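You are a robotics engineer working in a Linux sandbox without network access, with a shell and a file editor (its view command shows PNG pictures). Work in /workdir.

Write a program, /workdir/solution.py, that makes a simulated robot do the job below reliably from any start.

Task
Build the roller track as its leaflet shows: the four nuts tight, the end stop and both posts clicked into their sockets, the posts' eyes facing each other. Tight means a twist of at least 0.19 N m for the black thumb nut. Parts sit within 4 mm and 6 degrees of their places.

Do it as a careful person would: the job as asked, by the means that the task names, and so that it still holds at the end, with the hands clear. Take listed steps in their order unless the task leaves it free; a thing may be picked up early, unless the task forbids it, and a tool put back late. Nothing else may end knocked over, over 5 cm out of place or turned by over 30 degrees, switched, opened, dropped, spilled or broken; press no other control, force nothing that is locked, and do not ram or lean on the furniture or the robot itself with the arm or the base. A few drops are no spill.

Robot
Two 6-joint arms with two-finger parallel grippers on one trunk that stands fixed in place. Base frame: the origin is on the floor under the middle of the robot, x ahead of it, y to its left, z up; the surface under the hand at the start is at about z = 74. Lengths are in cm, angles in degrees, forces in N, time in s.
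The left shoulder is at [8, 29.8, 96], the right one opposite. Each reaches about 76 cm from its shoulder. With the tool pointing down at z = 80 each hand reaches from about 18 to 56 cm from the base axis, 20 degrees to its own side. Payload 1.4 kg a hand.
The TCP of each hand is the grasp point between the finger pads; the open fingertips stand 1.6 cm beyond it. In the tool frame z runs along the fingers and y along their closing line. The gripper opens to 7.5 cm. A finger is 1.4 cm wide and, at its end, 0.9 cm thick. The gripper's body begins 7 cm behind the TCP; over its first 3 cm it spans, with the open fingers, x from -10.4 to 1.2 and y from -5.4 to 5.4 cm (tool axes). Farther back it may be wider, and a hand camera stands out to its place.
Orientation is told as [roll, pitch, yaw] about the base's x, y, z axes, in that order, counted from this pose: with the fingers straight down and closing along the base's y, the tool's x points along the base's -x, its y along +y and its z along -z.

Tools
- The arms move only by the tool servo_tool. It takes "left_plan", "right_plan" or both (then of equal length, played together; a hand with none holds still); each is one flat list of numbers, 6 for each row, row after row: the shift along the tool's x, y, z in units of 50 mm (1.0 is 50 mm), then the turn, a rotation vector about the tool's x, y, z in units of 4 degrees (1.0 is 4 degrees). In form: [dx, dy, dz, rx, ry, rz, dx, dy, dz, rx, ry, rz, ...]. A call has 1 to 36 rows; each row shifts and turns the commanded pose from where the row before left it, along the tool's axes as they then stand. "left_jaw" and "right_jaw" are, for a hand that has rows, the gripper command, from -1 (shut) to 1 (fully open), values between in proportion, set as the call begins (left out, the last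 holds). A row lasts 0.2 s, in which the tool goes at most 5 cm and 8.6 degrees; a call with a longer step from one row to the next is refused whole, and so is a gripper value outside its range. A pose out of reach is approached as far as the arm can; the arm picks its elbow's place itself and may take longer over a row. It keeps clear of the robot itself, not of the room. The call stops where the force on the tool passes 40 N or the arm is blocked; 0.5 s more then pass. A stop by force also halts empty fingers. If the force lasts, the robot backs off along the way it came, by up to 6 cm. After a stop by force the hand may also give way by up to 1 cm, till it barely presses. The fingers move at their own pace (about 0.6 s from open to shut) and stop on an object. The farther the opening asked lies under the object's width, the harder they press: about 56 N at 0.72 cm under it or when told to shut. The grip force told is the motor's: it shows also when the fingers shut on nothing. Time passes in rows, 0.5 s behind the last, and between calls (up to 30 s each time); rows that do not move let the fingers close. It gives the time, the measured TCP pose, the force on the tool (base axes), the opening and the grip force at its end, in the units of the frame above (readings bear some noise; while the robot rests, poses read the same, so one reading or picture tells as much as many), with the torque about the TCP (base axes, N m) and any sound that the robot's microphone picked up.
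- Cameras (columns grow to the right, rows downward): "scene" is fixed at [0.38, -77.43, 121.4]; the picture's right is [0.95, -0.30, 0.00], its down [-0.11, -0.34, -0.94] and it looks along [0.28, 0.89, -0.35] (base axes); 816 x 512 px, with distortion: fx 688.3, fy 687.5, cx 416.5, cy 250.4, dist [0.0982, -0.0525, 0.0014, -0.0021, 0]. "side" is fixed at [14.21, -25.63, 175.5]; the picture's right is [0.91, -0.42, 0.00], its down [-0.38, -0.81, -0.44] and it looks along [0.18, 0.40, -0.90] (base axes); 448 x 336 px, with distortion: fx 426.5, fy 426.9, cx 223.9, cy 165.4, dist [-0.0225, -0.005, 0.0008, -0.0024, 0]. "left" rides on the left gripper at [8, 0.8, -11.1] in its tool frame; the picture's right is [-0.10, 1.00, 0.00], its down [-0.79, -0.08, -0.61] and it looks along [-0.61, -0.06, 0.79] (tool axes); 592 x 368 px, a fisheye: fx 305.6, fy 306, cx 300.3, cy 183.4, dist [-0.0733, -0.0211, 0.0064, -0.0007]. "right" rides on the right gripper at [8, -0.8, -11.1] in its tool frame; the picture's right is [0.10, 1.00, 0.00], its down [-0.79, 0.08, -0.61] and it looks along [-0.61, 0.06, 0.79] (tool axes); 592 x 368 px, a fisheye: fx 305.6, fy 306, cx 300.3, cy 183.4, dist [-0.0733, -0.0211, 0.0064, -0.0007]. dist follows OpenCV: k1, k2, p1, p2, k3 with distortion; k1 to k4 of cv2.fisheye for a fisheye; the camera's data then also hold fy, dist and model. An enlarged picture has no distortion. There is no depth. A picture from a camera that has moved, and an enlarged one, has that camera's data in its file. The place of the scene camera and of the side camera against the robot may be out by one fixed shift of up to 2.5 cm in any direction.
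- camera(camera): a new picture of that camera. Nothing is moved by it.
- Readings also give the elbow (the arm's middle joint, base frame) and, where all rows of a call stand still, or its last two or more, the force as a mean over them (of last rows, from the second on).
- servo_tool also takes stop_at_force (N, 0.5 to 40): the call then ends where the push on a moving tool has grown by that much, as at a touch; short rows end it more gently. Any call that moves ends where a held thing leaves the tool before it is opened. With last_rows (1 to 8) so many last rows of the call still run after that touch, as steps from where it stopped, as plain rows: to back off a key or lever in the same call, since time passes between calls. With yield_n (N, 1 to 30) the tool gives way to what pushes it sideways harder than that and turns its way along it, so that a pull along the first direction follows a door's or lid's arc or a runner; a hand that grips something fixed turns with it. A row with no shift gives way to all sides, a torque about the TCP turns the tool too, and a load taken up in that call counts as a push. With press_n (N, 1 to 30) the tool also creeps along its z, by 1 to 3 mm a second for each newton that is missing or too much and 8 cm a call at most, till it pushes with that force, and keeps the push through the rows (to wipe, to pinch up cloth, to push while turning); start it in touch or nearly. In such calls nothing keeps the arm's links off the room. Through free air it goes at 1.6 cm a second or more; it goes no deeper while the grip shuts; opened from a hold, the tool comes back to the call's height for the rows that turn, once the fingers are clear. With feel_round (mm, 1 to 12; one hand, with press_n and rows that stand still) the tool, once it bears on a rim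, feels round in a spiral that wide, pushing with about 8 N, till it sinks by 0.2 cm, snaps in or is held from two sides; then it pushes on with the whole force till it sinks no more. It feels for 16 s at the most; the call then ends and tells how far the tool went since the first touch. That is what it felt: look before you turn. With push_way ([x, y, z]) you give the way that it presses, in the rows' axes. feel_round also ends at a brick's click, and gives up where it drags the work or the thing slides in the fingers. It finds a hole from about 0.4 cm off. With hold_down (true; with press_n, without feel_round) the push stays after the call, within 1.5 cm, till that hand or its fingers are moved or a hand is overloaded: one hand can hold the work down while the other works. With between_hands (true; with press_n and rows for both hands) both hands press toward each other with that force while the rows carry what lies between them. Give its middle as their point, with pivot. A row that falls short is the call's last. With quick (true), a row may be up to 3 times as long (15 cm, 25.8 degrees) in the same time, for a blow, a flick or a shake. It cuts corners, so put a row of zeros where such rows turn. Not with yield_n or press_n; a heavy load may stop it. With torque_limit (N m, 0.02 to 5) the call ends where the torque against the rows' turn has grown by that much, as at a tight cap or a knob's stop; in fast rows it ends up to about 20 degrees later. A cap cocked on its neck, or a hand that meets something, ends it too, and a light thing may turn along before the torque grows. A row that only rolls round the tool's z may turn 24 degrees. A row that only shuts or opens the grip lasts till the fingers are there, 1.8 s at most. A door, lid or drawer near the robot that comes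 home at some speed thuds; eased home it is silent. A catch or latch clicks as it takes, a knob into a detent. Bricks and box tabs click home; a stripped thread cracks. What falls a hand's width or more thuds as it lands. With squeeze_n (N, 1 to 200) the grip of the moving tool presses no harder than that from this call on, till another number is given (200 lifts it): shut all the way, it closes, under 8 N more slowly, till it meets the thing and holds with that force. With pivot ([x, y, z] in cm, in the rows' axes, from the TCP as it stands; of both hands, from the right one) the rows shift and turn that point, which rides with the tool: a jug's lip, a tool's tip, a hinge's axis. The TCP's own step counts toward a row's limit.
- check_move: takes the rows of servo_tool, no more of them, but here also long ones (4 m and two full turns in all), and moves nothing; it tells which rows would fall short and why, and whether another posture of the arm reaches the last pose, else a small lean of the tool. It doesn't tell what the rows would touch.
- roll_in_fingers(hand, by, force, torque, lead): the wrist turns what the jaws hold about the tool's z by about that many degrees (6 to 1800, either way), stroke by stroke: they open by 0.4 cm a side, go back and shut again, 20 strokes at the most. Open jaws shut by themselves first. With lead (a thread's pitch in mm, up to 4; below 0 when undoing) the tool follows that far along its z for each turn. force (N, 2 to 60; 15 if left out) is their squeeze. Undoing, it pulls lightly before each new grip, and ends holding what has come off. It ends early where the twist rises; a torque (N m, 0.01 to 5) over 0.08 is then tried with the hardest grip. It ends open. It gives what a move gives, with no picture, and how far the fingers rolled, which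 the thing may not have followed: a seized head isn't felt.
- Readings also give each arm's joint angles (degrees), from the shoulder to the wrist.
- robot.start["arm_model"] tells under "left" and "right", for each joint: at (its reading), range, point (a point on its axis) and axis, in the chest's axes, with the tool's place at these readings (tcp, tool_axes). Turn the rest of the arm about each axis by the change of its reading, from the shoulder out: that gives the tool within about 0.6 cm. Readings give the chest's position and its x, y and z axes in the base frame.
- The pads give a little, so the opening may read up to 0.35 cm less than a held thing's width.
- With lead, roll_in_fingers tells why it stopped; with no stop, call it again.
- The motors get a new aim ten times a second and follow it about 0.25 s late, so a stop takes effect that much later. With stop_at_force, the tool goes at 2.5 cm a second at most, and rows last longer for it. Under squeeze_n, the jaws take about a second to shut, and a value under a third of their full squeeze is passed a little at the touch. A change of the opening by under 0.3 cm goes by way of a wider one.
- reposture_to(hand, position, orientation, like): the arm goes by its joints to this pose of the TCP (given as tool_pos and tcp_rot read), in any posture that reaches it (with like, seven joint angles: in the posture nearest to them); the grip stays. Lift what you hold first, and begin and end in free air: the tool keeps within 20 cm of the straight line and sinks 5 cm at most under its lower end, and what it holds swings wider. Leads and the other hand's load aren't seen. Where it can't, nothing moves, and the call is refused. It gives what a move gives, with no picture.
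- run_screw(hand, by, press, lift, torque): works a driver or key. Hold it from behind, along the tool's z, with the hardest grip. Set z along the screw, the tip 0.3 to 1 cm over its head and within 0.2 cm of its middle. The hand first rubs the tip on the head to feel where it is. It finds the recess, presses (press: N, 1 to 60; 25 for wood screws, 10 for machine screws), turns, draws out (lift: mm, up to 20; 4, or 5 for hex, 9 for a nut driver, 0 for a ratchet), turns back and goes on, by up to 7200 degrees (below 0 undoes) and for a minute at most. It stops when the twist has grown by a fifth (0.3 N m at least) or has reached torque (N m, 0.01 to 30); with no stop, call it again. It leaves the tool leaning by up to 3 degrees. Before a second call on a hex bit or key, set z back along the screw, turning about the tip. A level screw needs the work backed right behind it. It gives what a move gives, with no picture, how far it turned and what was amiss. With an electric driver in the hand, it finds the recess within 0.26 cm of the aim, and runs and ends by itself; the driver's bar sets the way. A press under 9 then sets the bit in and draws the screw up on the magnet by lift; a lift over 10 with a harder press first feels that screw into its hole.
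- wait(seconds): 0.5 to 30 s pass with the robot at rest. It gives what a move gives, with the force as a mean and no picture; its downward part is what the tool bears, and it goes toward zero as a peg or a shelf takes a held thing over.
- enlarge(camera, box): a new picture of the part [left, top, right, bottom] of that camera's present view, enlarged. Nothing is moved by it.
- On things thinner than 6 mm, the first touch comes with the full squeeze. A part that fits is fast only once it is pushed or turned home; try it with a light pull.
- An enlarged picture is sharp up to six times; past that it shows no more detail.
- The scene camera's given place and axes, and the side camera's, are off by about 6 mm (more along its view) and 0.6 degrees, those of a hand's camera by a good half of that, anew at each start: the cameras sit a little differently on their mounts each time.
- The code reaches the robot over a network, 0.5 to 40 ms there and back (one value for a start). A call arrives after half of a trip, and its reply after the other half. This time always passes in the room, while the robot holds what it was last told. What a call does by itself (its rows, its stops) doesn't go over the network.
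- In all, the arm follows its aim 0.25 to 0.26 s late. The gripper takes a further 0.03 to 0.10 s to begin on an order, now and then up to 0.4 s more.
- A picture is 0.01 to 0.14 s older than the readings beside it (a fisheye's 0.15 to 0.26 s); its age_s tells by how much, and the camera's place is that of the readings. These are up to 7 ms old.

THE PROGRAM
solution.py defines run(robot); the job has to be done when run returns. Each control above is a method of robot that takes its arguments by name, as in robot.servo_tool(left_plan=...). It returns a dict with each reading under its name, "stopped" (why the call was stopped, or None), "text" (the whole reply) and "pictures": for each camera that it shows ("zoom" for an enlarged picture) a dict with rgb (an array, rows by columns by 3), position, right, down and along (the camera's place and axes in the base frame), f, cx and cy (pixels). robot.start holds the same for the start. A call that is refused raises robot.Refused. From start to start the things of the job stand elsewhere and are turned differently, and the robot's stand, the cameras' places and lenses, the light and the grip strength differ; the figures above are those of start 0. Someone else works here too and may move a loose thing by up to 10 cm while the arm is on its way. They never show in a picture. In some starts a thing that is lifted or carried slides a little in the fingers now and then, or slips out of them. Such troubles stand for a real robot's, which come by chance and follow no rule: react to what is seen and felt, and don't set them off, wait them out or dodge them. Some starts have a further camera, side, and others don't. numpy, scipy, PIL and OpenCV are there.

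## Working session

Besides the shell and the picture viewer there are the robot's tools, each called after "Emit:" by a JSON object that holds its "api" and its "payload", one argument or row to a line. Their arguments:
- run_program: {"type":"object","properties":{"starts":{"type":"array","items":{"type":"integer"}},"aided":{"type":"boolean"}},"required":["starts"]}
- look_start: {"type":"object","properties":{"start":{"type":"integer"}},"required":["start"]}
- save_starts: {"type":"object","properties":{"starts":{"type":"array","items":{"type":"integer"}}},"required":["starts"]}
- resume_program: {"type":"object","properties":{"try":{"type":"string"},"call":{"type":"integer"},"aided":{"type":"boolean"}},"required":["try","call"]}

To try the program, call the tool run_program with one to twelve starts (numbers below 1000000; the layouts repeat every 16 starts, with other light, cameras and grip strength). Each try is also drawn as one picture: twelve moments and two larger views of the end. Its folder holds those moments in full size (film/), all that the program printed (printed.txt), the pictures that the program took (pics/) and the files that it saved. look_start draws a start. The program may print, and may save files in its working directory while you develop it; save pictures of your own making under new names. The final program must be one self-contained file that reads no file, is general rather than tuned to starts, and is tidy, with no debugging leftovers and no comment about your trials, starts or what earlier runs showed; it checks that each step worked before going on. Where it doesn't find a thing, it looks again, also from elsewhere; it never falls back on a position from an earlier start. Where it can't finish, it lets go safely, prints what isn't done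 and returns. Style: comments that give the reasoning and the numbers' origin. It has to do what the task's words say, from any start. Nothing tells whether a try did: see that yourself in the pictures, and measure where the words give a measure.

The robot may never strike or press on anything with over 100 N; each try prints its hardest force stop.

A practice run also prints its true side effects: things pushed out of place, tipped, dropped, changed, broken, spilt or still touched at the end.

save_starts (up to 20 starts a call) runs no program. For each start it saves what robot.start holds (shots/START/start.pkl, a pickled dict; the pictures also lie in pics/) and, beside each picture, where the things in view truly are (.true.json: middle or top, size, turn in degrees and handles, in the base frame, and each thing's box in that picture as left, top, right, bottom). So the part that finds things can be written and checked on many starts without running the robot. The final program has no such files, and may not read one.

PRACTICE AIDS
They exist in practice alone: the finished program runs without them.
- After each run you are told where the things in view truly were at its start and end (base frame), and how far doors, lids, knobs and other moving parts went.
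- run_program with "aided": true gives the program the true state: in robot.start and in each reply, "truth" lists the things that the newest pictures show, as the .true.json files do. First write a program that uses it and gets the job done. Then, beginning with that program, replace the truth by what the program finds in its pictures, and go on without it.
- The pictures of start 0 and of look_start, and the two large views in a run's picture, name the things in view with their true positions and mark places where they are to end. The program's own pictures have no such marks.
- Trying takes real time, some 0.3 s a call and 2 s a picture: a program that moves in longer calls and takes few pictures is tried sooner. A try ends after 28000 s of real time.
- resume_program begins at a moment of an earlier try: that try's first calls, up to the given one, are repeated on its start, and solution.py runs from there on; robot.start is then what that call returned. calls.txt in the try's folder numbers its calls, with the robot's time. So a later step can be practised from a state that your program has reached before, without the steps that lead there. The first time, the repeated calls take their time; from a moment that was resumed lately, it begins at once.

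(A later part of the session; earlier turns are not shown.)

```bash
cd /workdir; cat src/60_plan.py
```

```text
# ----------------------------------------------------------------------------------------------------------- planning

class Part:
    """How a kind of part is handled.

    widths gives, for each turn of the fingers' closing line from its y, how wide it is there. The TCP goes at height
    and at one of the offsets along the fingers' breadth. They may come askew by one of rolls and swivels, for the part
    to right itself as they shut. It fits its seat in each of turns. At clear above the seat it is a centimetre over all
    that is built; it meets the seat at entry above it, and finds its way in when it is no more than play aside.
    """

    def __init__(self, widths, height, turns, clear, entry, play, offsets=(), rolls=(), swivels=()):
        self.widths, self.height, self.turns = widths, height, turns
        self.clear, self.entry, self.play = clear, entry, play
        self.offsets, self.rolls, self.swivels = ([0] + [a * s for a in sizes for s in SIGNS]
                                                  for sizes in (offsets, rolls, swivels))


PARTS = {  # in the leaflet's order
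    "plate": Part({0: 0.6}, 3.9, (0, 180), 7.8, 4.6, 0.2, (1.8, 5.4), (5, 10, 15)),
    "roller": Part({90: 2.0}, 0.7, (0, 180), 3.9, 2.05, 0.2, (1, 1.8), (5, 10, 15, 20)),
    "rail": Part({0: 1.6}, 1.8, (0, 180), 3.6, 2.2, 0.12, (3, 6, 9.5), (4, 8, 12)),
    "nut": Part(dict.fromkeys(range(0, 180, 20), 2.4), 1.95, range(0, 360, 20), 2.6, 1.0, 0.18, (), (6, 12, 17)),
    "stop": Part({90: 0.96, 0: 4.4}, 7.3, (0, 180), 8.2, 0.8, 0.13, (), (5, 10), (15, 30, 45)),
    "reflector": Part({0: 1.94, 90: 1.94}, 7.9, (0,), 7.0, 0.8, 0.13, (), (5,), (15, 30)),
}
PARTS["sender"] = PARTS["reflector"]
SEATS = {
    "plate": [shift(0, GAUGE * s, BED_TOP) for s in SIGNS],
    "roller": [shift(PITCH * i, 0, 4.4) for i in range(-2, 3)],
    "rail": [shift(0, GAUGE * s, PILLAR_TOP) for s in SIGNS],
    "nut": [shift(STUD_X * sx, GAUGE * sy, RAIL_TOP) for sx in SIGNS for sy in SIGNS],
    "stop": [shift(STUD_X, 0, BED_TOP)],
    "reflector": [shift(0, SOCKET_Y, BED_TOP) @ Rz(180)],
    "sender": [shift(0, -SOCKET_Y, BED_TOP)],
}
FLAT = ("rail", "nut")  # these are gripped with the fingertips nearly on the table


def clearance(bodies, things, least):
    """The narrowest gap between any of the (solid, pose) bodies and any of the things, up to least."""
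    corners = np.array([apply(M, solid.bounds) for solid, M in bodies]).reshape(-1, 8, 3)
    for thing in things:
        back, (low, high) = inv(thing.pose), thing.solid.bounds[[0, -1]]
        C = apply(back, corners)
        for k in np.flatnonzero(((C.max(1) > low - least) & (C.min(1) < high + least)).all(1)):
            solid, N = bodies[k][0], back @ bodies[k][1]
            for a, P in ((thing.solid, apply(N, solid.points)), (solid, apply(inv(N), thing.solid.points))):
                P = P[((P > a.bounds[0] - least) & (P < a.bounds[-1] + least)).all(1)]
                least = min(least, a.gap(P).min()) if len(P) else least
            if least < 0:
                return least
    return least


class Grasp:
    """pick is the tool's pose on the part as the fingers come, hold its pose once they have righted the part.

    Costs here and below are rough ranks of risk; a plan under 2 is an easy one.
    """

    def __init__(self, kind, yaw, offset, pitch, roll, swivel, last):
        part, flat, steep = PARTS[kind], kind in FLAT, abs(pitch) > 45
        self.width, lean = part.widths[yaw % 180], np.abs(np.sin(np.radians([pitch, roll])))
        # A leaning fingertip must be higher by what its corner dips. A steep one ends at the part's axis, so that it
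        # also serves for a toppled part. A post's head reaches out toward its eye.
        tip = TIP * flat + (TIP - 0.1) * steep
        height = part.height + flat * (0.6 * lean[0] - TIP) - 0.8 * steep
        at = shift(y=0.2 * (kind in POSTS)) @ Rz(yaw) @ shift(offset, 0, height)
        hand = Ry(pitch) @ shift(z=tip) @ DOWN
        slot = shift(z=(0.7 - part.height) * (kind == "plate"))  # a plate can only tilt about the rack's slot
        self.pick = shift(z=flat * lean[1] * (self.width / 2 + 0.6)) @ at @ Rz(swivel) @ slot @ Rx(roll) @ inv(slot) @ hand
        self.hold, self.roll, self.swivel = at @ hand, roll, swivel
        self.opening = self.width + (0.7 if kind == "roller" else 1.4 if flat else 2) + abs(swivel) / 20
        self.opening += abs(roll) / 12 * (kind == "plate")
        self.cost = (roll / {"roller": 25}.get(kind, 7)) ** 2 + (swivel / 25) ** 2
        self.cost += abs(pitch) / 50 + abs(offset) / 30 + steep + (self.width > 3)
        if last:  # a leaning or off-centre hold makes a part harder to aim
            self.cost += (pitch / 30) ** 2 + (offset / 6) ** 2


def hover(M):
    """The pose back along the fingers from which a part is first looked at, with the fingertips over all parts."""
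    return M @ shift(z=min(M[2, 3] - TABLE - 12.5, -5) / -M[2, 2])


@functools.lru_cache(None)
def grasps(kind, last):
    """All grasps, cheapest first; last tells that the part goes into its seat with them."""
    part, pitches = PARTS[kind], (0, -6, -12, -18, -26, -34, -42, 6, 12, 18, 24, 30) + (-50, -58, -66, 48, 56) * (kind in STANDING)
    ways = [(yaw + half, offset, pitch, roll, swivel) for (yaw, width), half, offset, pitch, roll, swivel in itertools.product(
        part.widths.items(), (0, 180), part.offsets, pitches, part.rolls, part.swivels) if width < 3 or not (roll or swivel)]
    return sorted((Grasp(kind, *way, last) for way in ways), key=lambda grasp: grasp.cost)


class Plan:
    """An arm takes a thing with a grasp to a goal: its seat in the bed's frame or, without one, a spot on the table.

    With no grasp it hooks the thing, the tool at hook in the thing's frame, and drags it there. bodies is the room
    that all this takes.
    """

    def __init__(self, cost, thing, arm, grasp, goal, bodies=(), hook=None):
        self.cost, self.thing, self.arm, self.grasp, self.goal = cost, thing, arm, grasp, goal
        self.bodies, self.hook = list(bodies), hook
        self.seat = self.origin = self.grip = None  # origin is the thing's pose before the lift, grip that in the tool


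CLEARING = 3.5  # the cost of first moving a small part out of the way


def tightness(bodies, things):
    """A cost for the gap to things of one sort, by its share of a comfortable one. Loose things are less well known."""
    need, extra = (0.8, 0) if things[0].holder or things[0].kind not in LOOSE else (1.5, things[0].kind in STANDING)
    share = (clearance(bodies, things, need + extra) - extra) / need
    return 4 * (1 - share) ** 2 if share > 0.12 else np.inf


def approach(arm, M, width, depth):
    """The hand's bodies on the last depth cm of its way to M."""
    return [body for back in (0, 2, 5, 8) if back <= depth for body in arm.bodies(M @ shift(z=-back), width)]


class Planner(Scene):
    def strain(self, arm, *poses):
        """A cost for coming near a joint's stop, where there is little room to correct."""
        margin = np.inf
        for M in poses:
            margin = min(margin, arm.margin(M))
            if margin < 2:
                return np.inf
        return max(14 - margin, 0) / 10

    def crowding(self, bodies, thing):
        """A cost for the nearness of the table and of the other things to these bodies."""
        # The fingers may touch the table, whose height is known to some 0.4 cm.
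        if any(apply(M, solid.corners)[:, 2].min() < TABLE + (1 if solid in (PALM, CAMERA) else -0.4) for solid, M in bodies):
            return np.inf
        others = self.others(thing)
        loose = [t for t in others if not t.holder and t.kind in LOOSE]
        firm = [Thing("teeth", t.pose) if (t.kind, thing.kind) == ("tray", "rail") else t for t in others if t not in loose]
        cost = tightness(bodies, firm)  # a rail may lie on the tray's floor
        share = clearance([(GUARD, M) for solid, M in bodies if solid is PALM], [self.stand], 1.4) / 1.4
        cost += 8 * (1 - share) ** 2 if share > 0.12 else np.inf
        for t in loose if cost < np.inf else ():
            cost += min(tightness(bodies, [t]), np.inf if t.kind == "rail" or t in self.stuck else CLEARING)
        return cost

    def reaching(self, arm, thing, grasp):
        M = thing.pose @ grasp.pick
        return approach(arm, M, grasp.opening, 8) + [(thing.solid, M @ inv(grasp.hold))] * bool(grasp.swivel)

    def room(self, arm, thing, grasp):
        """A cost for what is in the way of a grasp or hides the thing just before it, and for its having failed."""
        M = thing.pose @ grasp.pick
        if thing.kind == "plate" and thing.holder:
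            # Tilted away from the rack's middle, a plate wedges in its slot and takes the rack along.
            if (thing.local @ grasp.pick @ inv(grasp.hold))[1, 2] * np.sign(thing.local[1, 3]) > 0.1:
                return np.inf
        cost = self.crowding(self.reaching(arm, thing, grasp), thing)
        if cost < np.inf and not thing.holder:
            P, eye = apply(thing.pose, thing.solid.points[::3]), (M @ shift(z=-2) @ arm.mount)[:3, 3]
            hidden = [other.solid.hides(apply(inv(other.pose), P), apply(inv(other.pose), eye), 0.3)
                      for other in self.others(thing) if norm(other.middle - eye) < 15 + other.solid.radius]
            share = np.any(hidden, 0).mean() if hidden else 0
            cost += 3 * share / (1.4 - share)
        return cost + 2 * sum(norm(twist(inv(F) @ M) / (1.5, 1.5, 1.5, 10, 10, 10)) < 1 for F in self.missed)

    def best_goal(self, arm, thing, hold, width, goals, bound):
        """The cheapest of the (cost, pose) goals, which come in the order of their costs, for a part that is held so."""
        part, ranked, best = PARTS[thing.kind], [], (np.inf, None)
        for cost, goal in goals:
            if cost >= bound or len(ranked) >= 25:
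                break
            cost += self.strain(arm, goal @ hold, shift(z=part.clear) @ goal @ hold)
            ranked += [(cost, goal)] if cost < bound else []
        for cost, goal in sorted(ranked, key=first):
            if cost < min(best[0], bound):
                best = min(best, (cost + self.crowding(approach(arm, goal @ hold, width + 0.7, 2), thing), goal), key=first)
        return best

    def cheapest(self, thing, goals, last, bound=25.0):
        """The cheapest plan under a bound that takes a thing to one of the goals, or only lifts it; None if none does."""
        best, known, pose, least = None, {}, thing.pose, goals[0] if goals else (0, None)
        for grasp, arm in itertools.product(grasps(thing.kind, last), self.arms):
            if grasp.cost + least[0] >= bound:
                break
            key = arm.side, grasp.hold.tobytes()
            cost = grasp.cost + known.get(key, least)[0]
            if cost < bound:
                own = grasp.cost + self.strain(arm, pose @ grasp.pick, hover(pose @ grasp.pick))
                if goals and own + least[0] < bound and key not in known:
                    known[key] = self.best_goal(arm, thing, grasp.hold, grasp.width, goals, bound)
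                cost = own + known.get(key, least)[0]
            if cost < bound:
                cost += self.room(arm, thing, grasp)
            if cost < bound:
                best, bound = Plan(cost, thing, arm, grasp, known.get(key, least)[1]), cost - 0.3
        if best and goals:
            best.bodies = self.reaching(best.arm, thing, best.grasp)
            best.bodies += approach(best.arm, best.goal @ best.grasp.hold, best.grasp.width + 0.7, 2)
        return best

    def seatings(self, kind, seat):
        """The poses in which a part fills its seat, with their costs."""
        rolls = (0, -8, 8, -16, 16) if kind == "roller" else (0,)
        return [(abs(roll) / 40, self.bed.pose @ seat @ Rz(a) @ Ry(roll)) for roll in rolls for a in PARTS[kind].turns]

    def spots(self, thing, seat, shunned=()):
        """Free poses on the table clear of some bodies, with the cost of going on to the seat, cheapest first."""
        holds, goals = [], self.seatings(thing.kind, seat)
        for grasp, arm in itertools.product(grasps(thing.kind, True), self.arms):
            bound = min([cost for cost, _, _ in holds] + [8]) + 0.7
            if not grasp.roll and not grasp.swivel and grasp.cost < bound:
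                holds.append((grasp.cost + self.best_goal(arm, thing, grasp.hold, grasp.width, goals, bound)[0], arm, grasp))
        holds = sorted(holds, key=first)[:4]
        corner, cell, rest = np.array([20.0, -36.0]), 0.5, RESTS[thing.kind][0]
        cells = box(*(np.arange(a, a + 80, cell) for a in corner), [TABLE])
        free = self.vacant(cells, self.others(thing), 0) & ~self.vacant(cells, [self.area], 0)
        for solid, M in shunned:
            if apply(M, solid.corners)[:, 2].min() < TABLE + thing.solid.bounds[-1, 2] + 2.5:
                free &= self.vacant(cells, [Thing("body", M, solid=solid)], 1)
        gaps = cv2.distanceTransform(np.pad(free.reshape(160, 160)[1:-1, 1:-1], 1).astype(np.uint8), cv2.DIST_L2, 5) * cell
        cells, found = cells.reshape(160, 160, 3)[:96:3, ::3].reshape(-1, 3), []
        for angle in range(0, 360, 360 if thing.kind == "nut" else 15):
            P = (cells[:, None, :2] + apply(Rz(angle), thing.solid.points)[:, :2] - corner) / cell
            gap = gaps[tuple(np.moveaxis(np.round(P).astype(int).clip(0, 159), -1, 0))].min(1)
            found += [(max(5 - gap[k], 0) / 2 + norm(cells[k] - thing.middle) / 100, shift(*cells[k]) @ Rz(angle) @ rest)
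                      for k in np.flatnonzero(gap > 1.4)[::3 if thing.kind in STANDING else 1]]
        for tray, x, angle in itertools.product(self.things, (0, -2, 2), (0, 180)):
            if (tray.kind, thing.kind) == ("tray", "rail"):  # its floor is bare by then, and its ends are open
                M = tray.pose @ shift(x, 0, 0.45) @ Rz(angle)
                found.append((abs(x) / 10 + 2 * self.crowding([(thing.solid, M)], thing), M))
        return sorted(((cost + min([6] + [c + self.strain(arm, hover(M @ grasp.pick), M @ grasp.pick) for c, arm, grasp in holds]), M)
                       for cost, M in sorted(found, key=first)[:1200] if cost < np.inf), key=first)

    def plan(self, things, seat, relays):
        """The best way to fill a seat with one of the things: at once or, if that is hard, by way of a free spot.

        Each relay so far makes another less welcome. A roller would not lie still on the table, nor a plate stand.
        """
        best, kind = None, things[0].kind
        for thing in things:
            if not best or best.cost > 2:
                best = self.cheapest(thing, self.seatings(kind, seat), True, best.cost - 1 if best else 25) or best
        if best:
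            best.seat = inv(self.bed.pose) @ best.goal
        for thing in things:
            if not best or best.seat is not None and best.cost > 3 + 2 * relays and kind in LOOSE:
                spots = self.spots(thing, seat)
                best = spots and self.cheapest(thing, spots, False, best.cost - 0.5 - relays if best else 25) or best
        if kind == "rail" and (not best or best.cost > 5):
            best = self.raking(min(things, key=lambda rail: rail.middle[0]), seat, best.cost if best else 30) or best
        return best

    def next_move(self, things, seat, relays):
        """The plan for a seat or, if small parts are in its way, the one that stands the first of them aside."""
        plan, shunned, seen = self.plan(things, seat, relays), [], []
        while plan:
            seen.append(plan.thing)
            blockers = [t for t in self.others(plan.thing) if not t.holder and t.kind in LOOSE
                        and tightness(plan.bodies, [t]) > CLEARING]
            if not blockers:
                return plan
            thing, shunned = blockers[0], shunned + plan.bodies
            spots = thing not in seen and self.spots(thing, SEATS[thing.kind][0], shunned)
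            plan = spots and self.cheapest(thing, spots, False)
            if not plan:
                self.stuck.append(thing)
                return self.next_move(things, seat, relays)
        raise Astray(things[0], "cannot be brought to its seat from where it seems to be")

    def hooks(self, rail, places):
        """The tool's poses in a rail's frame that put the shut fingers to one of the places, cheapest first.

        A place is a cost and a frame on the rail's side, with its y pointing out of it. The fingertips go 0.2 cm over
        the table and 0.6 cm off the side.
        """
        found = []
        for arm, (cost, place), lean, spin in itertools.product(self.arms, places, (10, 18, 26, 34, 42, 48), range(-110, 111, 22)):
            A = rail.pose @ place
            swing = np.degrees(np.arctan2(*(apply(A, (0, 1.5, 0)) - arm.base)[1::-1]))
            M = Rz(swing - heading(A)) @ Ry(-lean) @ Rz(spin) @ DOWN
            P = np.vstack([apply(M, finger.points) for finger in SOLID_FINGERS])
            P = P[P[:, 2] < P[:, 2].min() + 1.1]
            M = A @ shift(-P[:, 0].mean(), 0.6 - P[:, 1].min(), 0.2 - P[:, 2].min()) @ M
            found.append((cost + (lean / 35) ** 2 + self.strain(arm, M, hover(M)), arm, inv(rail.pose) @ M))
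        return sorted((hook for hook in found if hook[0] < np.inf), key=first)

    def drags(self, rail):
        """The ways to drag a rail: hooks, and the poses that it goes through, the last one first.

        It bears on its ends, so pulled from behind it turns about the end that is farther from the fingers.
        """
        start, behind = rail.pose, np.sign(rail.pose[0, 1])
        for end in SIGNS:
            hooks = self.hooks(rail, [(3 / x, shift(end * x, 0.8 * behind) @ Rz(90 - 90 * behind)) for x in (9, 6, 3)])
            for angle in (12, 18, 25, 33, 42):
                yield hooks, [start @ shift(-11.5 * end) @ Rz(-behind * end * a) @ shift(11.5 * end) for a in np.arange(angle, 2, -4.0)]
            hooks = self.hooks(rail, [(2, shift(11.82 * end) @ Rz(-90 * end))])
            for way in (8, 13):
                yield hooks, [start @ shift(-end * way)]

    def raking(self, rail, seat, bound):
        """The cheapest plan under a bound that drags a far rail nearer, counting what it takes to go on from there."""
        best, start = None, rail.pose
        relay = 0.5 + min([cost for cost, _ in self.spots(rail, seat)] + [6])
        for hooks, poses in self.drags(rail):
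            swept, goal = [(rail.solid, M) for M in poses], poses[0]
            base = self.crowding(swept, rail) if hooks else np.inf
            if base < bound and base + hooks[0][0] < bound:
                rail.local, spare = goal, min(bound - base - hooks[0][0], 12)
                direct = self.cheapest(rail, self.seatings("rail", seat), True, spare)
                lift = self.cheapest(rail, None, False, (direct.cost if direct else spare) - relay)
                rail.local = start
                base += lift.cost + relay if lift else direct.cost if direct else 15 + (goal - start)[0, 3] / 2
            for cost, arm, hook in hooks:
                if base + cost >= bound:
                    break
                M, pull = start @ hook, apply(goal, hook[:3, 3]) - apply(start, hook[:3, 3])
                bodies = approach(arm, M, 0, 5) + [b for t in (1, 2, 3) for b in arm.bodies(shift(*pull * t / 3) @ M, 0)]
                cost += base + self.strain(arm, shift(*pull) @ M) + self.crowding(bodies, rail)
                if cost < bound:
                    best, bound = Plan(cost, rail, arm, None, goal, bodies + swept, hook), cost - 0.3
        return best

    def stroke(self, nut, near):
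        """The arm and its poses, in the bed's frame, for a long clockwise turn of a nut; the arm near is preferred.

        A hand that leans keeps its wrist nearer to the nut's axis, so it can turn a nut farther away.
        """
        best, at = (0, None, None), shift(*nut.local[:2, 3], RAIL_TOP + 0.2)
        for arm, pitch in itertools.product(self.arms, (0, -6, -12, -18, -24)):
            hold, run = Grasp("nut", 0, 0, pitch, 0, 0, True).hold, []
            swing = np.degrees(np.arctan2(*(nut.middle - arm.base)[1::-1])) - heading(self.bed.pose)
            for yaw in range(120, -121, -8):
                M = self.bed.pose @ at @ Rz(swing + yaw) @ hold
                free = self.strain(arm, M, M @ shift(z=-3)) < 1 and self.crowding(arm.bodies(M, 3.6), nut) < CLEARING
                run = run + [at @ Rz(swing + yaw) @ hold] if free else []
                best = max(best, (min(len(run), 24) * (1 + pitch / 60) * (1 + (arm is near)), arm, run[-24:]), key=first)
        if best[0] < 3:
            raise Trouble("no arm can turn a nut there")
        return best[1:]
```

```bash
cd /workdir; cat src/70_hands.py
```

```text
# ------------------------------------------------------------------------------------------------ taking and setting

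def spread(a, b, reach):
    """First steps for a fit: a grid of three by three along two axes."""
    return [reach * (i * np.eye(6)[a] + j * np.eye(6)[b]) for i in (0, -1, 1) for j in (0, -1, 1)]


def snapped(arm):
    """Whether a part was heard to snap into its socket, and not to pop out again."""
    return "snap" in arm.heard.split("pop")[-1]


THREAD = 0.55  # how far over the rail a nut rests before it is turned
TIGHT = 0.4  # N m: the task's 0.19, up to 0.1 of the wrist's own friction in the reading, and as much for its noise


class Hands(Planner):
    def locate(self, thing, view, rough):
        """Puts a resting thing, with all that it holds, where the view shows it; tells whether the view does."""
        group = [thing] + [t for t in self.things if t.holder is thing]
        spin = 0.01 if thing.kind == "nut" else np.degrees(1 / thing.solid.radius)
        doubt = np.array([1, 1, 0.6, 0.7, 0.7, 0.6 * spin]) * (0.7 if rough else 0.25)
        if thing.holder:
            doubt[2:5] = 0.005, 0.03, 0.03
        if rough:
            fit = best_fit(group, [view], doubt, spread(0, 1, 0.8), self.things)
            if fit.score < 0.5:
                fit = max(fit, best_fit(group, [view], 1.5 * doubt, spread(0, 1, 1.7), self.things), key=lambda f: f.score)
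        else:
            fit = Fit(group, [view], doubt, (0.3, 0.15, 0.08), self.things)
        LOG("locate", thing.kind, fit.x, fit.score, fit.count)
        if fit.score < least_score(thing.kind):
            return not rough and fit.count < 30  # too little of it is in view to tell
        thing.put(fit.pose, thing.holder)
        along = rough and thing.kind == "rail" and lengthwise(thing, view, self.others(thing))
        if along:
            thing.local = thing.local @ shift(along)
            thing.put(best_fit(group, [view], doubt, [(x, 0, 0, 0, 0, 0) for x in (0, -0.6, 0.6)], self.things).pose, None)
        return True

    def find(self, arm, thing, rough):
        """Looks at a resting thing and at what holds it. Returns how far it is from where it was expected."""
        before, view = thing.bounds, arm.look(thing.bounds, 2.5 if rough or thing.holder else 1)
        for t, roughly in ((thing.holder, rough), (thing, rough and not thing.holder)):
            if t and not self.locate(t, view, roughly):
                raise Astray(t, "does not show where it was")
        return norm(thing.bounds - before).max()

    def berths(self, kind):
        """The empty places that holders have for a kind of part, as (holder, pose in it)."""
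        places = {("bed", kind): SEATS.get(kind, []), ("rack", "plate"): IN_RACK, ("tray", "roller"): IN_TRAY}
        return [(holder, M) for holder in self.things for M in places.get((holder.kind, kind), [])
                if not self.occupant(holder, kind, M)]

    def occupant(self, holder, kind, place):
        return next((t for t in self.things if t.holder is holder and t.kind == kind
                     and norm(t.local[:2, 3] - place[:2, 3]) < 1), None)

    def seek(self, thing):
        """Finds a thing anew, first within the 10 cm that someone may have moved it, and notes what holds it."""
        kind, before, things = thing.kind, thing.pose, self.things
        self.things = [t for t in things if thing not in (t, t.holder)]
        try:
            berths = [(holder, M @ shift(z=THREAD / 2 * (kind == "nut"))) for holder, M in self.berths(kind)]
            self.views = [self.close_view(thing.bounds * (1, 1, 0) + (0, 0, TABLE + 1), yaw, 12) for yaw in (0, 60)]
            pose = self.gather(kind, 1, [before] + [holder.pose @ M for holder, M in berths], True)[0].pose
        finally:
            self.things, self.views = things, []
        pose = pose @ Rz(180 * (LOOKS[kind][0] == 180 and pose[:3, 0] @ before[:3, 0] < 0))
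        thing.put(pose, None)
        LOG("SOUGHT", kind, thing.middle, tilt(pose))
        # A stop or post is set anew even if it stands in its socket, since only the snap tells that it is fast.
        for holder, M in berths if kind not in STANDING else ():
            if norm(apply(holder.pose @ M, thing.solid.middle) - thing.middle) < 0.6:
                thing.local, thing.holder = M, holder
                if holder is self.bed and kind != "nut" and not self.seated(thing, self.close_view(thing.bounds, 0, 5)):
                    thing.put(pose, None)

    def see_grip(self, plan, views):
        """Measures how the held thing sits in the fingers, which centre it and square it but for its pitch.

        The hand's own camera tells its distance and pitch poorly, so without a second view what was known before
        counts for much, unless it has clearly slid.
        """
        thing, tool = plan.thing, views[0].tool
        thing.local = plan.grip
        along = 0.3 if thing.kind == "rail" else 0.02  # a rail's ends are too far off to be seen well at the pick
        doubt = (along, 0.04, 0.02, 0.2, 0.15, 0.25) if len(views) == 1 else (0.2, 0.04, 0.2, 0.3, 1, 0.3)
        fit = Fit([thing], views, doubt, (0.25, 0.15, 0.08), self.things, tool)
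        starts = [(x, 0, z, 0, pitch, 0) for x, z in ((0, 0), (0, 0.45), (0.4, 0.2), (-0.4, 0.2)) for pitch in (0, -2.5, 2.5)]
        slid = best_fit([thing], views, (0.4, 0.04, 0.3, 0.3, 3, 0.3), starts, self.things, tool, 0.3)
        LOG("grip", fit.x, fit.each, "or", slid.x, slid.each)
        if slid.score > (1.25 if len(views) == 1 else 1.05) * fit.score:
            fit = slid
        if fit is slid or len(views) > 1:
            plan.grip = step(fit.x * (1, 0, 1, 0, 1, 0)) @ plan.grip
        thing.put(fit.pose, plan.arm)

    def watch(self, arm, points):
        """The parked hand's view of the other's work, set right by the bed that it shows: a list of one or none."""
        watcher = self.arms[arm is self.arms[0]]
        view = watcher.look(apply(inv(watcher.fix), np.vstack([points, self.bed.bounds])), 1)
        view.fix, view.beside = watcher.fix, gripper(arm.pose, arm.width, SOLID_FINGERS) + [(CAMERA, arm.pose)]
        group, frame = [self.bed] + [thing for thing in self.things if thing.holder is self.bed], view.pose
        frame[:3, 3] = self.bed.middle
        doubt = 1.5, 1.5, 0.4, 0.8, 0.8, 0.8
        fit = Fit(group, [view], doubt, (0.5, 0.2, 0.08), self.things, frame)
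        for reach in (0.8, 1.8):
            if fit.score < 0.55:
                fit = max(fit, best_fit(group, [view], doubt, spread(0, 1, reach), self.things, frame), key=lambda f: f.score)
        LOG("watch", fit.x, fit.score, fit.count)
        if fit.score < 0.45 or fit.count < 100:
            watcher.fix = np.eye(4)
            return []
        view.fix = watcher.fix = step(twist(inv(fit.move) @ view.fix))  # step keeps rounding errors from piling up
        return [view]

    def reach(self, plan, pose, width):
        """Hovers over a pose in the part's frame. Tells whether the part lies near enough to where the plan has it."""
        self.go(plan.arm, hover(plan.thing.pose @ pose), width=width)
        return self.find(plan.arm, plan.thing, True) < 1.5

    def pick(self, plan):
        arm, thing, grasp = plan.arm, plan.thing, plan.grasp
        M, top = thing.pose @ grasp.pick, apply(thing.pose, thing.solid.corners)[:, 2].max()
        near = grasp.pick @ shift(z=(top + 0.6 - apply(M, (0, 0, TIP))[2]) / M[2, 2])  # the fingertips just over the part
        self.missed.append(M)  # until it has worked
        for _ in range(3):
            arm.slide(thing.pose @ near, 1.5)
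            moved = self.find(arm, thing, False)
            if moved > 1.5:
                raise Astray(thing, "has moved")
            if moved < 0.4:
                break
        arm.settle(thing.pose @ near, (0, 0, TIP), 0.15, 0.8)
        M = thing.pose @ grasp.pick
        arm.slide(M, 1.5)
        arm.settle(M, (0, 0, TIP / 2), 0.12, 0.8, tries=2)
        LOG("down", twist(inv(M) @ arm.pose), arm.force)
        # As a rolled hand shuts, its lower fingertip leaves the table; so it follows down, to keep the upper one low.
        sink = 0.02 * abs(grasp.roll) * (thing.kind in FLAT)
        arm.play([arm.inverse(shift(z=-sink) @ arm.forward(arm.goal))], 5, 0, squeeze_n=200)
        LOG("shut", arm.width, arm.reply[arm.side + "_grip_force"], twist(inv(M) @ arm.pose))
        if abs(arm.width - grasp.width + 0.1) > 0.35:
            raise Astray(thing, "is not rightly between the fingers, which shut to %.1f cm" % arm.width)
        self.missed.pop()
        plan.origin, plan.grip = M @ inv(grasp.hold), step(twist(inv(arm.pose) @ M) * (1, 0, 1, 0, 1, 0)) @ inv(grasp.hold)
        arm.held, arm.span, thing.holder, thing.local = thing, grasp.width, arm, plan.grip
        up = plan.origin[:3, 2] if thing.kind == "plate" else np.array([0, 0, 1])
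        arm.slide(shift(*2.5 * up) @ M, 1.3)
        self.see_grip(plan, [arm.look(thing.bounds, 0.8)])

    def release(self, arm, holder):
        arm.held.put(arm.held.pose, holder)
        arm.held = None
        arm.jaws(arm.span + 0.7)
        arm.back_off()

    def set_down(self, plan):
        """Stands the held part on its spot. The soft arm is aimed 0.3 cm too low, so that the part surely bears."""
        arm, thing = plan.arm, plan.thing
        self.go(arm, shift(z=2.5) @ plan.goal @ inv(thing.local))
        self.see_grip(plan, [arm.look(thing.bounds, 0.8)])
        M = plan.goal @ inv(thing.local)
        arm.slide(shift(z=1) @ M, 1.5)
        arm.settle(M, thing.local[:3, 3], 0.3, 1, 1.0, 2)
        arm.nudge(M, thing.local[:3, 3], 9, -0.3)
        LOG("set", twist(inv(plan.goal) @ thing.pose), arm.force)
        self.release(arm, None)
        self.find(arm, thing, True)

    def rake(self, plan, pull):
        """Puts the shut fingers behind a rail and draws it nearer."""
        arm, M = plan.arm, plan.thing.pose @ plan.hook
        arm.slide(M @ shift(z=-2.5), 1.5)
        arm.settle(M @ shift(z=-2.5), (0, 0, TIP), 0.2, 1, tries=2)
        arm.slide(M, 1.5)
        LOG("hook", twist(inv(M) @ arm.pose), arm.force)
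        self.lost.append(plan.thing)
        arm.slide(shift(*pull) @ M, 0.6)
        LOG("raked", twist(inv(shift(*pull) @ M) @ arm.pose), arm.force)
        arm.slide(shift(*pull * 0.9 + (0, 0, 4)) @ M, 1.5)
        plan.thing.local = plan.goal

    def misfit(self, thing, seat):
        """The steps of a part's ends from their places in the seat, in the bed's frame."""
        P = thing.solid.bounds[::2] * ((0, 1, 0) if thing.kind == "roller" else (1, 1, 0))
        return apply(inv(self.bed.pose) @ thing.pose, P) - apply(seat, P)

    def sight_seat(self, plan, rough=False):
        """One picture of the held part and the bed, which tells the one's place against the other."""
        thing, goal = plan.thing, self.bed.pose @ plan.seat
        view = plan.arm.look(np.vstack([thing.bounds, apply(goal, thing.solid.bounds),
                                        apply(goal, box(pair(4), pair(4), [0]))]), 1.5)
        if not (self.locate(self.bed, view, rough) or not rough and self.locate(self.bed, view, True)):
            raise Trouble("the bed does not show where it was")
        self.see_grip(plan, [view] + self.watch(plan.arm, thing.bounds))

    def over_seat(self, plan, x=0.0, y=0.0, z=0.0):
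        """The tool's pose that has the held part so far from its seat, along the bed's axes."""
        return self.bed.pose @ shift(x, y, z) @ plan.seat @ inv(plan.thing.local)

    def align(self, plan, aside):
        """Brings the held part to 0.4 cm over where it would meet its seat, and so far aside."""
        thing, part = plan.thing, PARTS[plan.thing.kind]
        sharp = np.array([0.5, 0.5, np.degrees(0.04 / norm(thing.solid.bounds[0, :2]))])
        for _ in range(4):
            off = self.misfit(thing, plan.seat) - (*aside, part.entry + 0.4)
            LOG("  off", off[[0, 3]].ravel(), plan.arm.force)
            if norm(off[:, :2]).max() < 0.6 * part.play and abs(off[:, 2]).max() < 0.3 or abs(plan.arm.force[2]) > 12:
                break  # it is there, or it bears on something with more than the joints' friction
            square = norm((off - off.mean(0))[:, :2]).max() < 0.4 * part.play and np.ptp(off[:, 2]) < 0.2
            plan.arm.nudge(self.over_seat(plan, *aside, part.entry), thing.local[:3, 3], 9 if square else sharp, 0.4)

    def insert(self, plan):
        """Tries the part in its seat with light pecks, each aimed by a new picture, and lowers it once it goes in."""
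        arm, thing, part = plan.arm, plan.thing, PARTS[plan.thing.kind]
        self.go(arm, self.over_seat(plan, z=part.clear))
        arm.heard = ""
        self.sight_seat(plan, True)
        if thing.kind in STANDING:  # these come down clear of the nuts and rails, and in from outside
            out = unit(plan.seat[:2, 3]) * (2.4 if thing.kind == "stop" else 0.8)
            arm.slide(self.over_seat(plan, *out, part.clear), 1.5)
            arm.slide(self.over_seat(plan, *out, part.entry + 0.9), 1.5)
            self.sight_seat(plan)
            self.align(plan, out)
        arm.slide(self.over_seat(plan, z=part.entry + 0.6), 1.5)
        # Later pecks go round the first one, beginning along the camera's direction, in which it is least sure.
        away = heading(inv(self.bed.pose) @ arm.pose)
        for k, (reach, angle) in enumerate([(0, 0)] * 3 + [(1, a) for a in (0, 180, 60, 240, 120, 300)]):
            aside = apply(Rz(away + angle), (reach * part.play, 0, 0))[:2]
            self.align(plan, aside)
            self.sight_seat(plan)
            self.align(plan, aside)
            arm.nudge(self.over_seat(plan, *aside, part.entry), thing.local[:3, 3], 9, -0.5)
            LOG("landed", self.misfit(thing, plan.seat)[[0, 3]].ravel(), arm.force)
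            self.sight_seat(plan)
            LOG("peck", reach, angle, self.misfit(thing, plan.seat)[[0, 3]].ravel(), arm.force, arm.heard)
            if self.lower(plan):
                return
            arm.slide(self.over_seat(plan, *aside, part.entry + 0.6))
        raise Trouble("the %s does not go in" % thing.kind)

    def lower(self, plan):
        """Takes a part that has found its way in down to its seat; tells whether it got there."""
        arm, thing, part = plan.arm, plan.thing, PARTS[plan.thing.kind]
        depth = part.entry - self.misfit(thing, plan.seat)[:, 2]
        if thing.kind in STANDING:
            return depth.mean() > 0.12 and norm(self.misfit(thing, plan.seat).mean(0)[:2]) < 0.2 and self.click(plan)
        if depth.mean() > 0.08 and depth.min() < 0.25:  # the peck may only have fallen short
            arm.slide(shift(z=-0.3) @ arm.forward(arm.goal))
            depth = part.entry - 0.05 - self.misfit(thing, plan.seat)[:, 2]
            LOG("deeper", depth[[0, 3]], arm.force)
        if thing.kind == "nut" or depth.min() < 0.25:  # a nut drops onto its thread by itself
            return depth.mean() > 0.25 and thing.kind == "nut"
        arm.slide(self.over_seat(plan, z=-0.1), 0.8, stop_at_force=15)
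        self.sight_seat(plan)
        LOG("lowered", self.misfit(thing, plan.seat)[[0, 3]].ravel(), arm.force, arm.reply["stopped"])
        return self.misfit(thing, plan.seat)[:, 2].max() < 0.4

    def click(self, plan):
        """Presses a part straight into its socket, harder step by step and with a wiggle, till it snaps."""
        arm, thing = plan.arm, plan.thing
        foot, force, height = thing.local[:3, 3], 4, self.misfit(thing, plan.seat)[:, 2].mean()
        while force <= 20 and not snapped(arm):
            wiggle = [(1, 0), (0, 1), (-1, 0), (0, -1), (0, 0)] if force > 4 else [(0, 0)]
            arm.bear(self.over_seat(plan, z=max(height - 0.1, 0)), foot, [(x, y, -force) for x, y in wiggle])
            before, height = height, self.misfit(thing, plan.seat)[:, 2].mean()
            LOG("press", force, self.misfit(thing, plan.seat)[[0, 3]].ravel(), arm.force, arm.heard)
            force += 4 * (before - height < 0.15)
            if norm(self.misfit(thing, plan.seat).mean(0)[:2]) > 0.35:  # it is sliding off the rim
                break
        arm.bear(self.over_seat(plan, z=height), foot, [(0, 0, 0)])
        self.sight_seat(plan)
        LOG("pressed", self.misfit(thing, plan.seat)[[0, 3]].ravel(), arm.force, arm.heard)
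        return snapped(arm)

    def seated(self, thing, view):
        """Whether a view shows the part within the task's 0.4 cm of where it should be on the bed."""
        if not (self.locate(self.bed, view, False) or self.locate(self.bed, view, True)):
            return False
        fit = Fit([thing], [view], (0.2, 0.2, 0.2, 1, 1, 1), (0.3, 0.15, 0.08), self.things)
        off = norm(apply(fit.move, thing.bounds[::2]) - thing.bounds[::2]).max()  # at the corners of its underside
        LOG("placed", thing.kind, fit.x, fit.score, fit.count, off)
        return fit.score > (0.55 if thing.kind in ("plate", "rail") else 0.4) and off < 0.4  # long edges match by chance

    def confirm(self, arm, thing):
        if not (self.seated(thing, arm.look(thing.bounds, 4)) or
                any(self.seated(thing, self.close_view(thing.bounds, yaw, 5)) for yaw in (0, 70))):
            raise Astray(thing, "is not in its seat")

    def tighten(self, nut, arm, poses):
        """Runs a nut down in strokes of the wrist, then twists it in small steps till the torque reads TIGHT."""
        LOG("stroke", arm.side, len(poses), tilt(poses[0]))
        self.go(arm, self.bed.pose @ poses[0] @ shift(z=-2.5), width=3.8)
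        self.locate(self.bed, arm.look(nut.bounds, 4), True)
        arm.slide(shift(z=0.15) @ self.bed.pose @ poses[0])
        # Each stroke sinks a little more than the thread's 0.1 cm a turn, to keep the nut on it.
        path = [arm.inverse(shift(z=z) @ self.bed.pose @ M) for z, M in zip(np.linspace(0.15, 0, len(poses)), poses)]
        small_steps = [a + (b - a) * t for a, b in zip(path[:7], path[1:]) for t in (1 / 3, 2 / 3, 1)]
        snug = tight = False
        for k in range(6 + 400 // len(path)):  # the thread takes six turns; this allows nine
            arm.jaws(0, 5, squeeze_n=50 if snug else 22)  # at 22 N the fingers ride over the nut's corners near TIGHT
            if arm.width < 1.9:
                raise Astray(nut, "is not on its stud")
            before = arm.torque[2], arm.width, apply(inv(self.bed.pose @ nut.local), arm.pose[:3, 3])
            if snug:
                for q in small_steps:  # the pads give so much that a step adds under 0.1 N m
                    earlier = arm.torque[2]
                    arm.play([q], 1)
                    LOG("  twist", q[5] - path[0][5], arm.q[5] - path[0][5], arm.torque, arm.heard)
                    tight = (earlier + arm.torque[2]) / 2 >= TIGHT
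                    if tight:
                        break
                snug = arm.torque[2] > TIGHT / 2
                HOOK("tight", self, arm, path, tight)
            else:
                snug = not arm.play(path[1:], 1, torque_limit=0.22)
            LOG("turn", k, *before, "->", arm.torque[2], apply(inv(self.bed.pose @ nut.local), arm.pose[:3, 3]), arm.force, arm.reply["stopped"], arm.heard)
            arm.jaws(3.8)
            arm.restart()
            if tight:
                nut.local = shift(*nut.local[:2, 3], RAIL_TOP)
                return arm.back_off(3)
            done = np.argmin([abs(q[5] - arm.q[5]) for q in path])
            arm.play(path[done::-1], 2)
            arm.rebase()
            if abs(arm.q - path[0]).max() > 0.5:
                arm.play(path[:1], 2)
        raise Trouble("the nut does not get tight")
```

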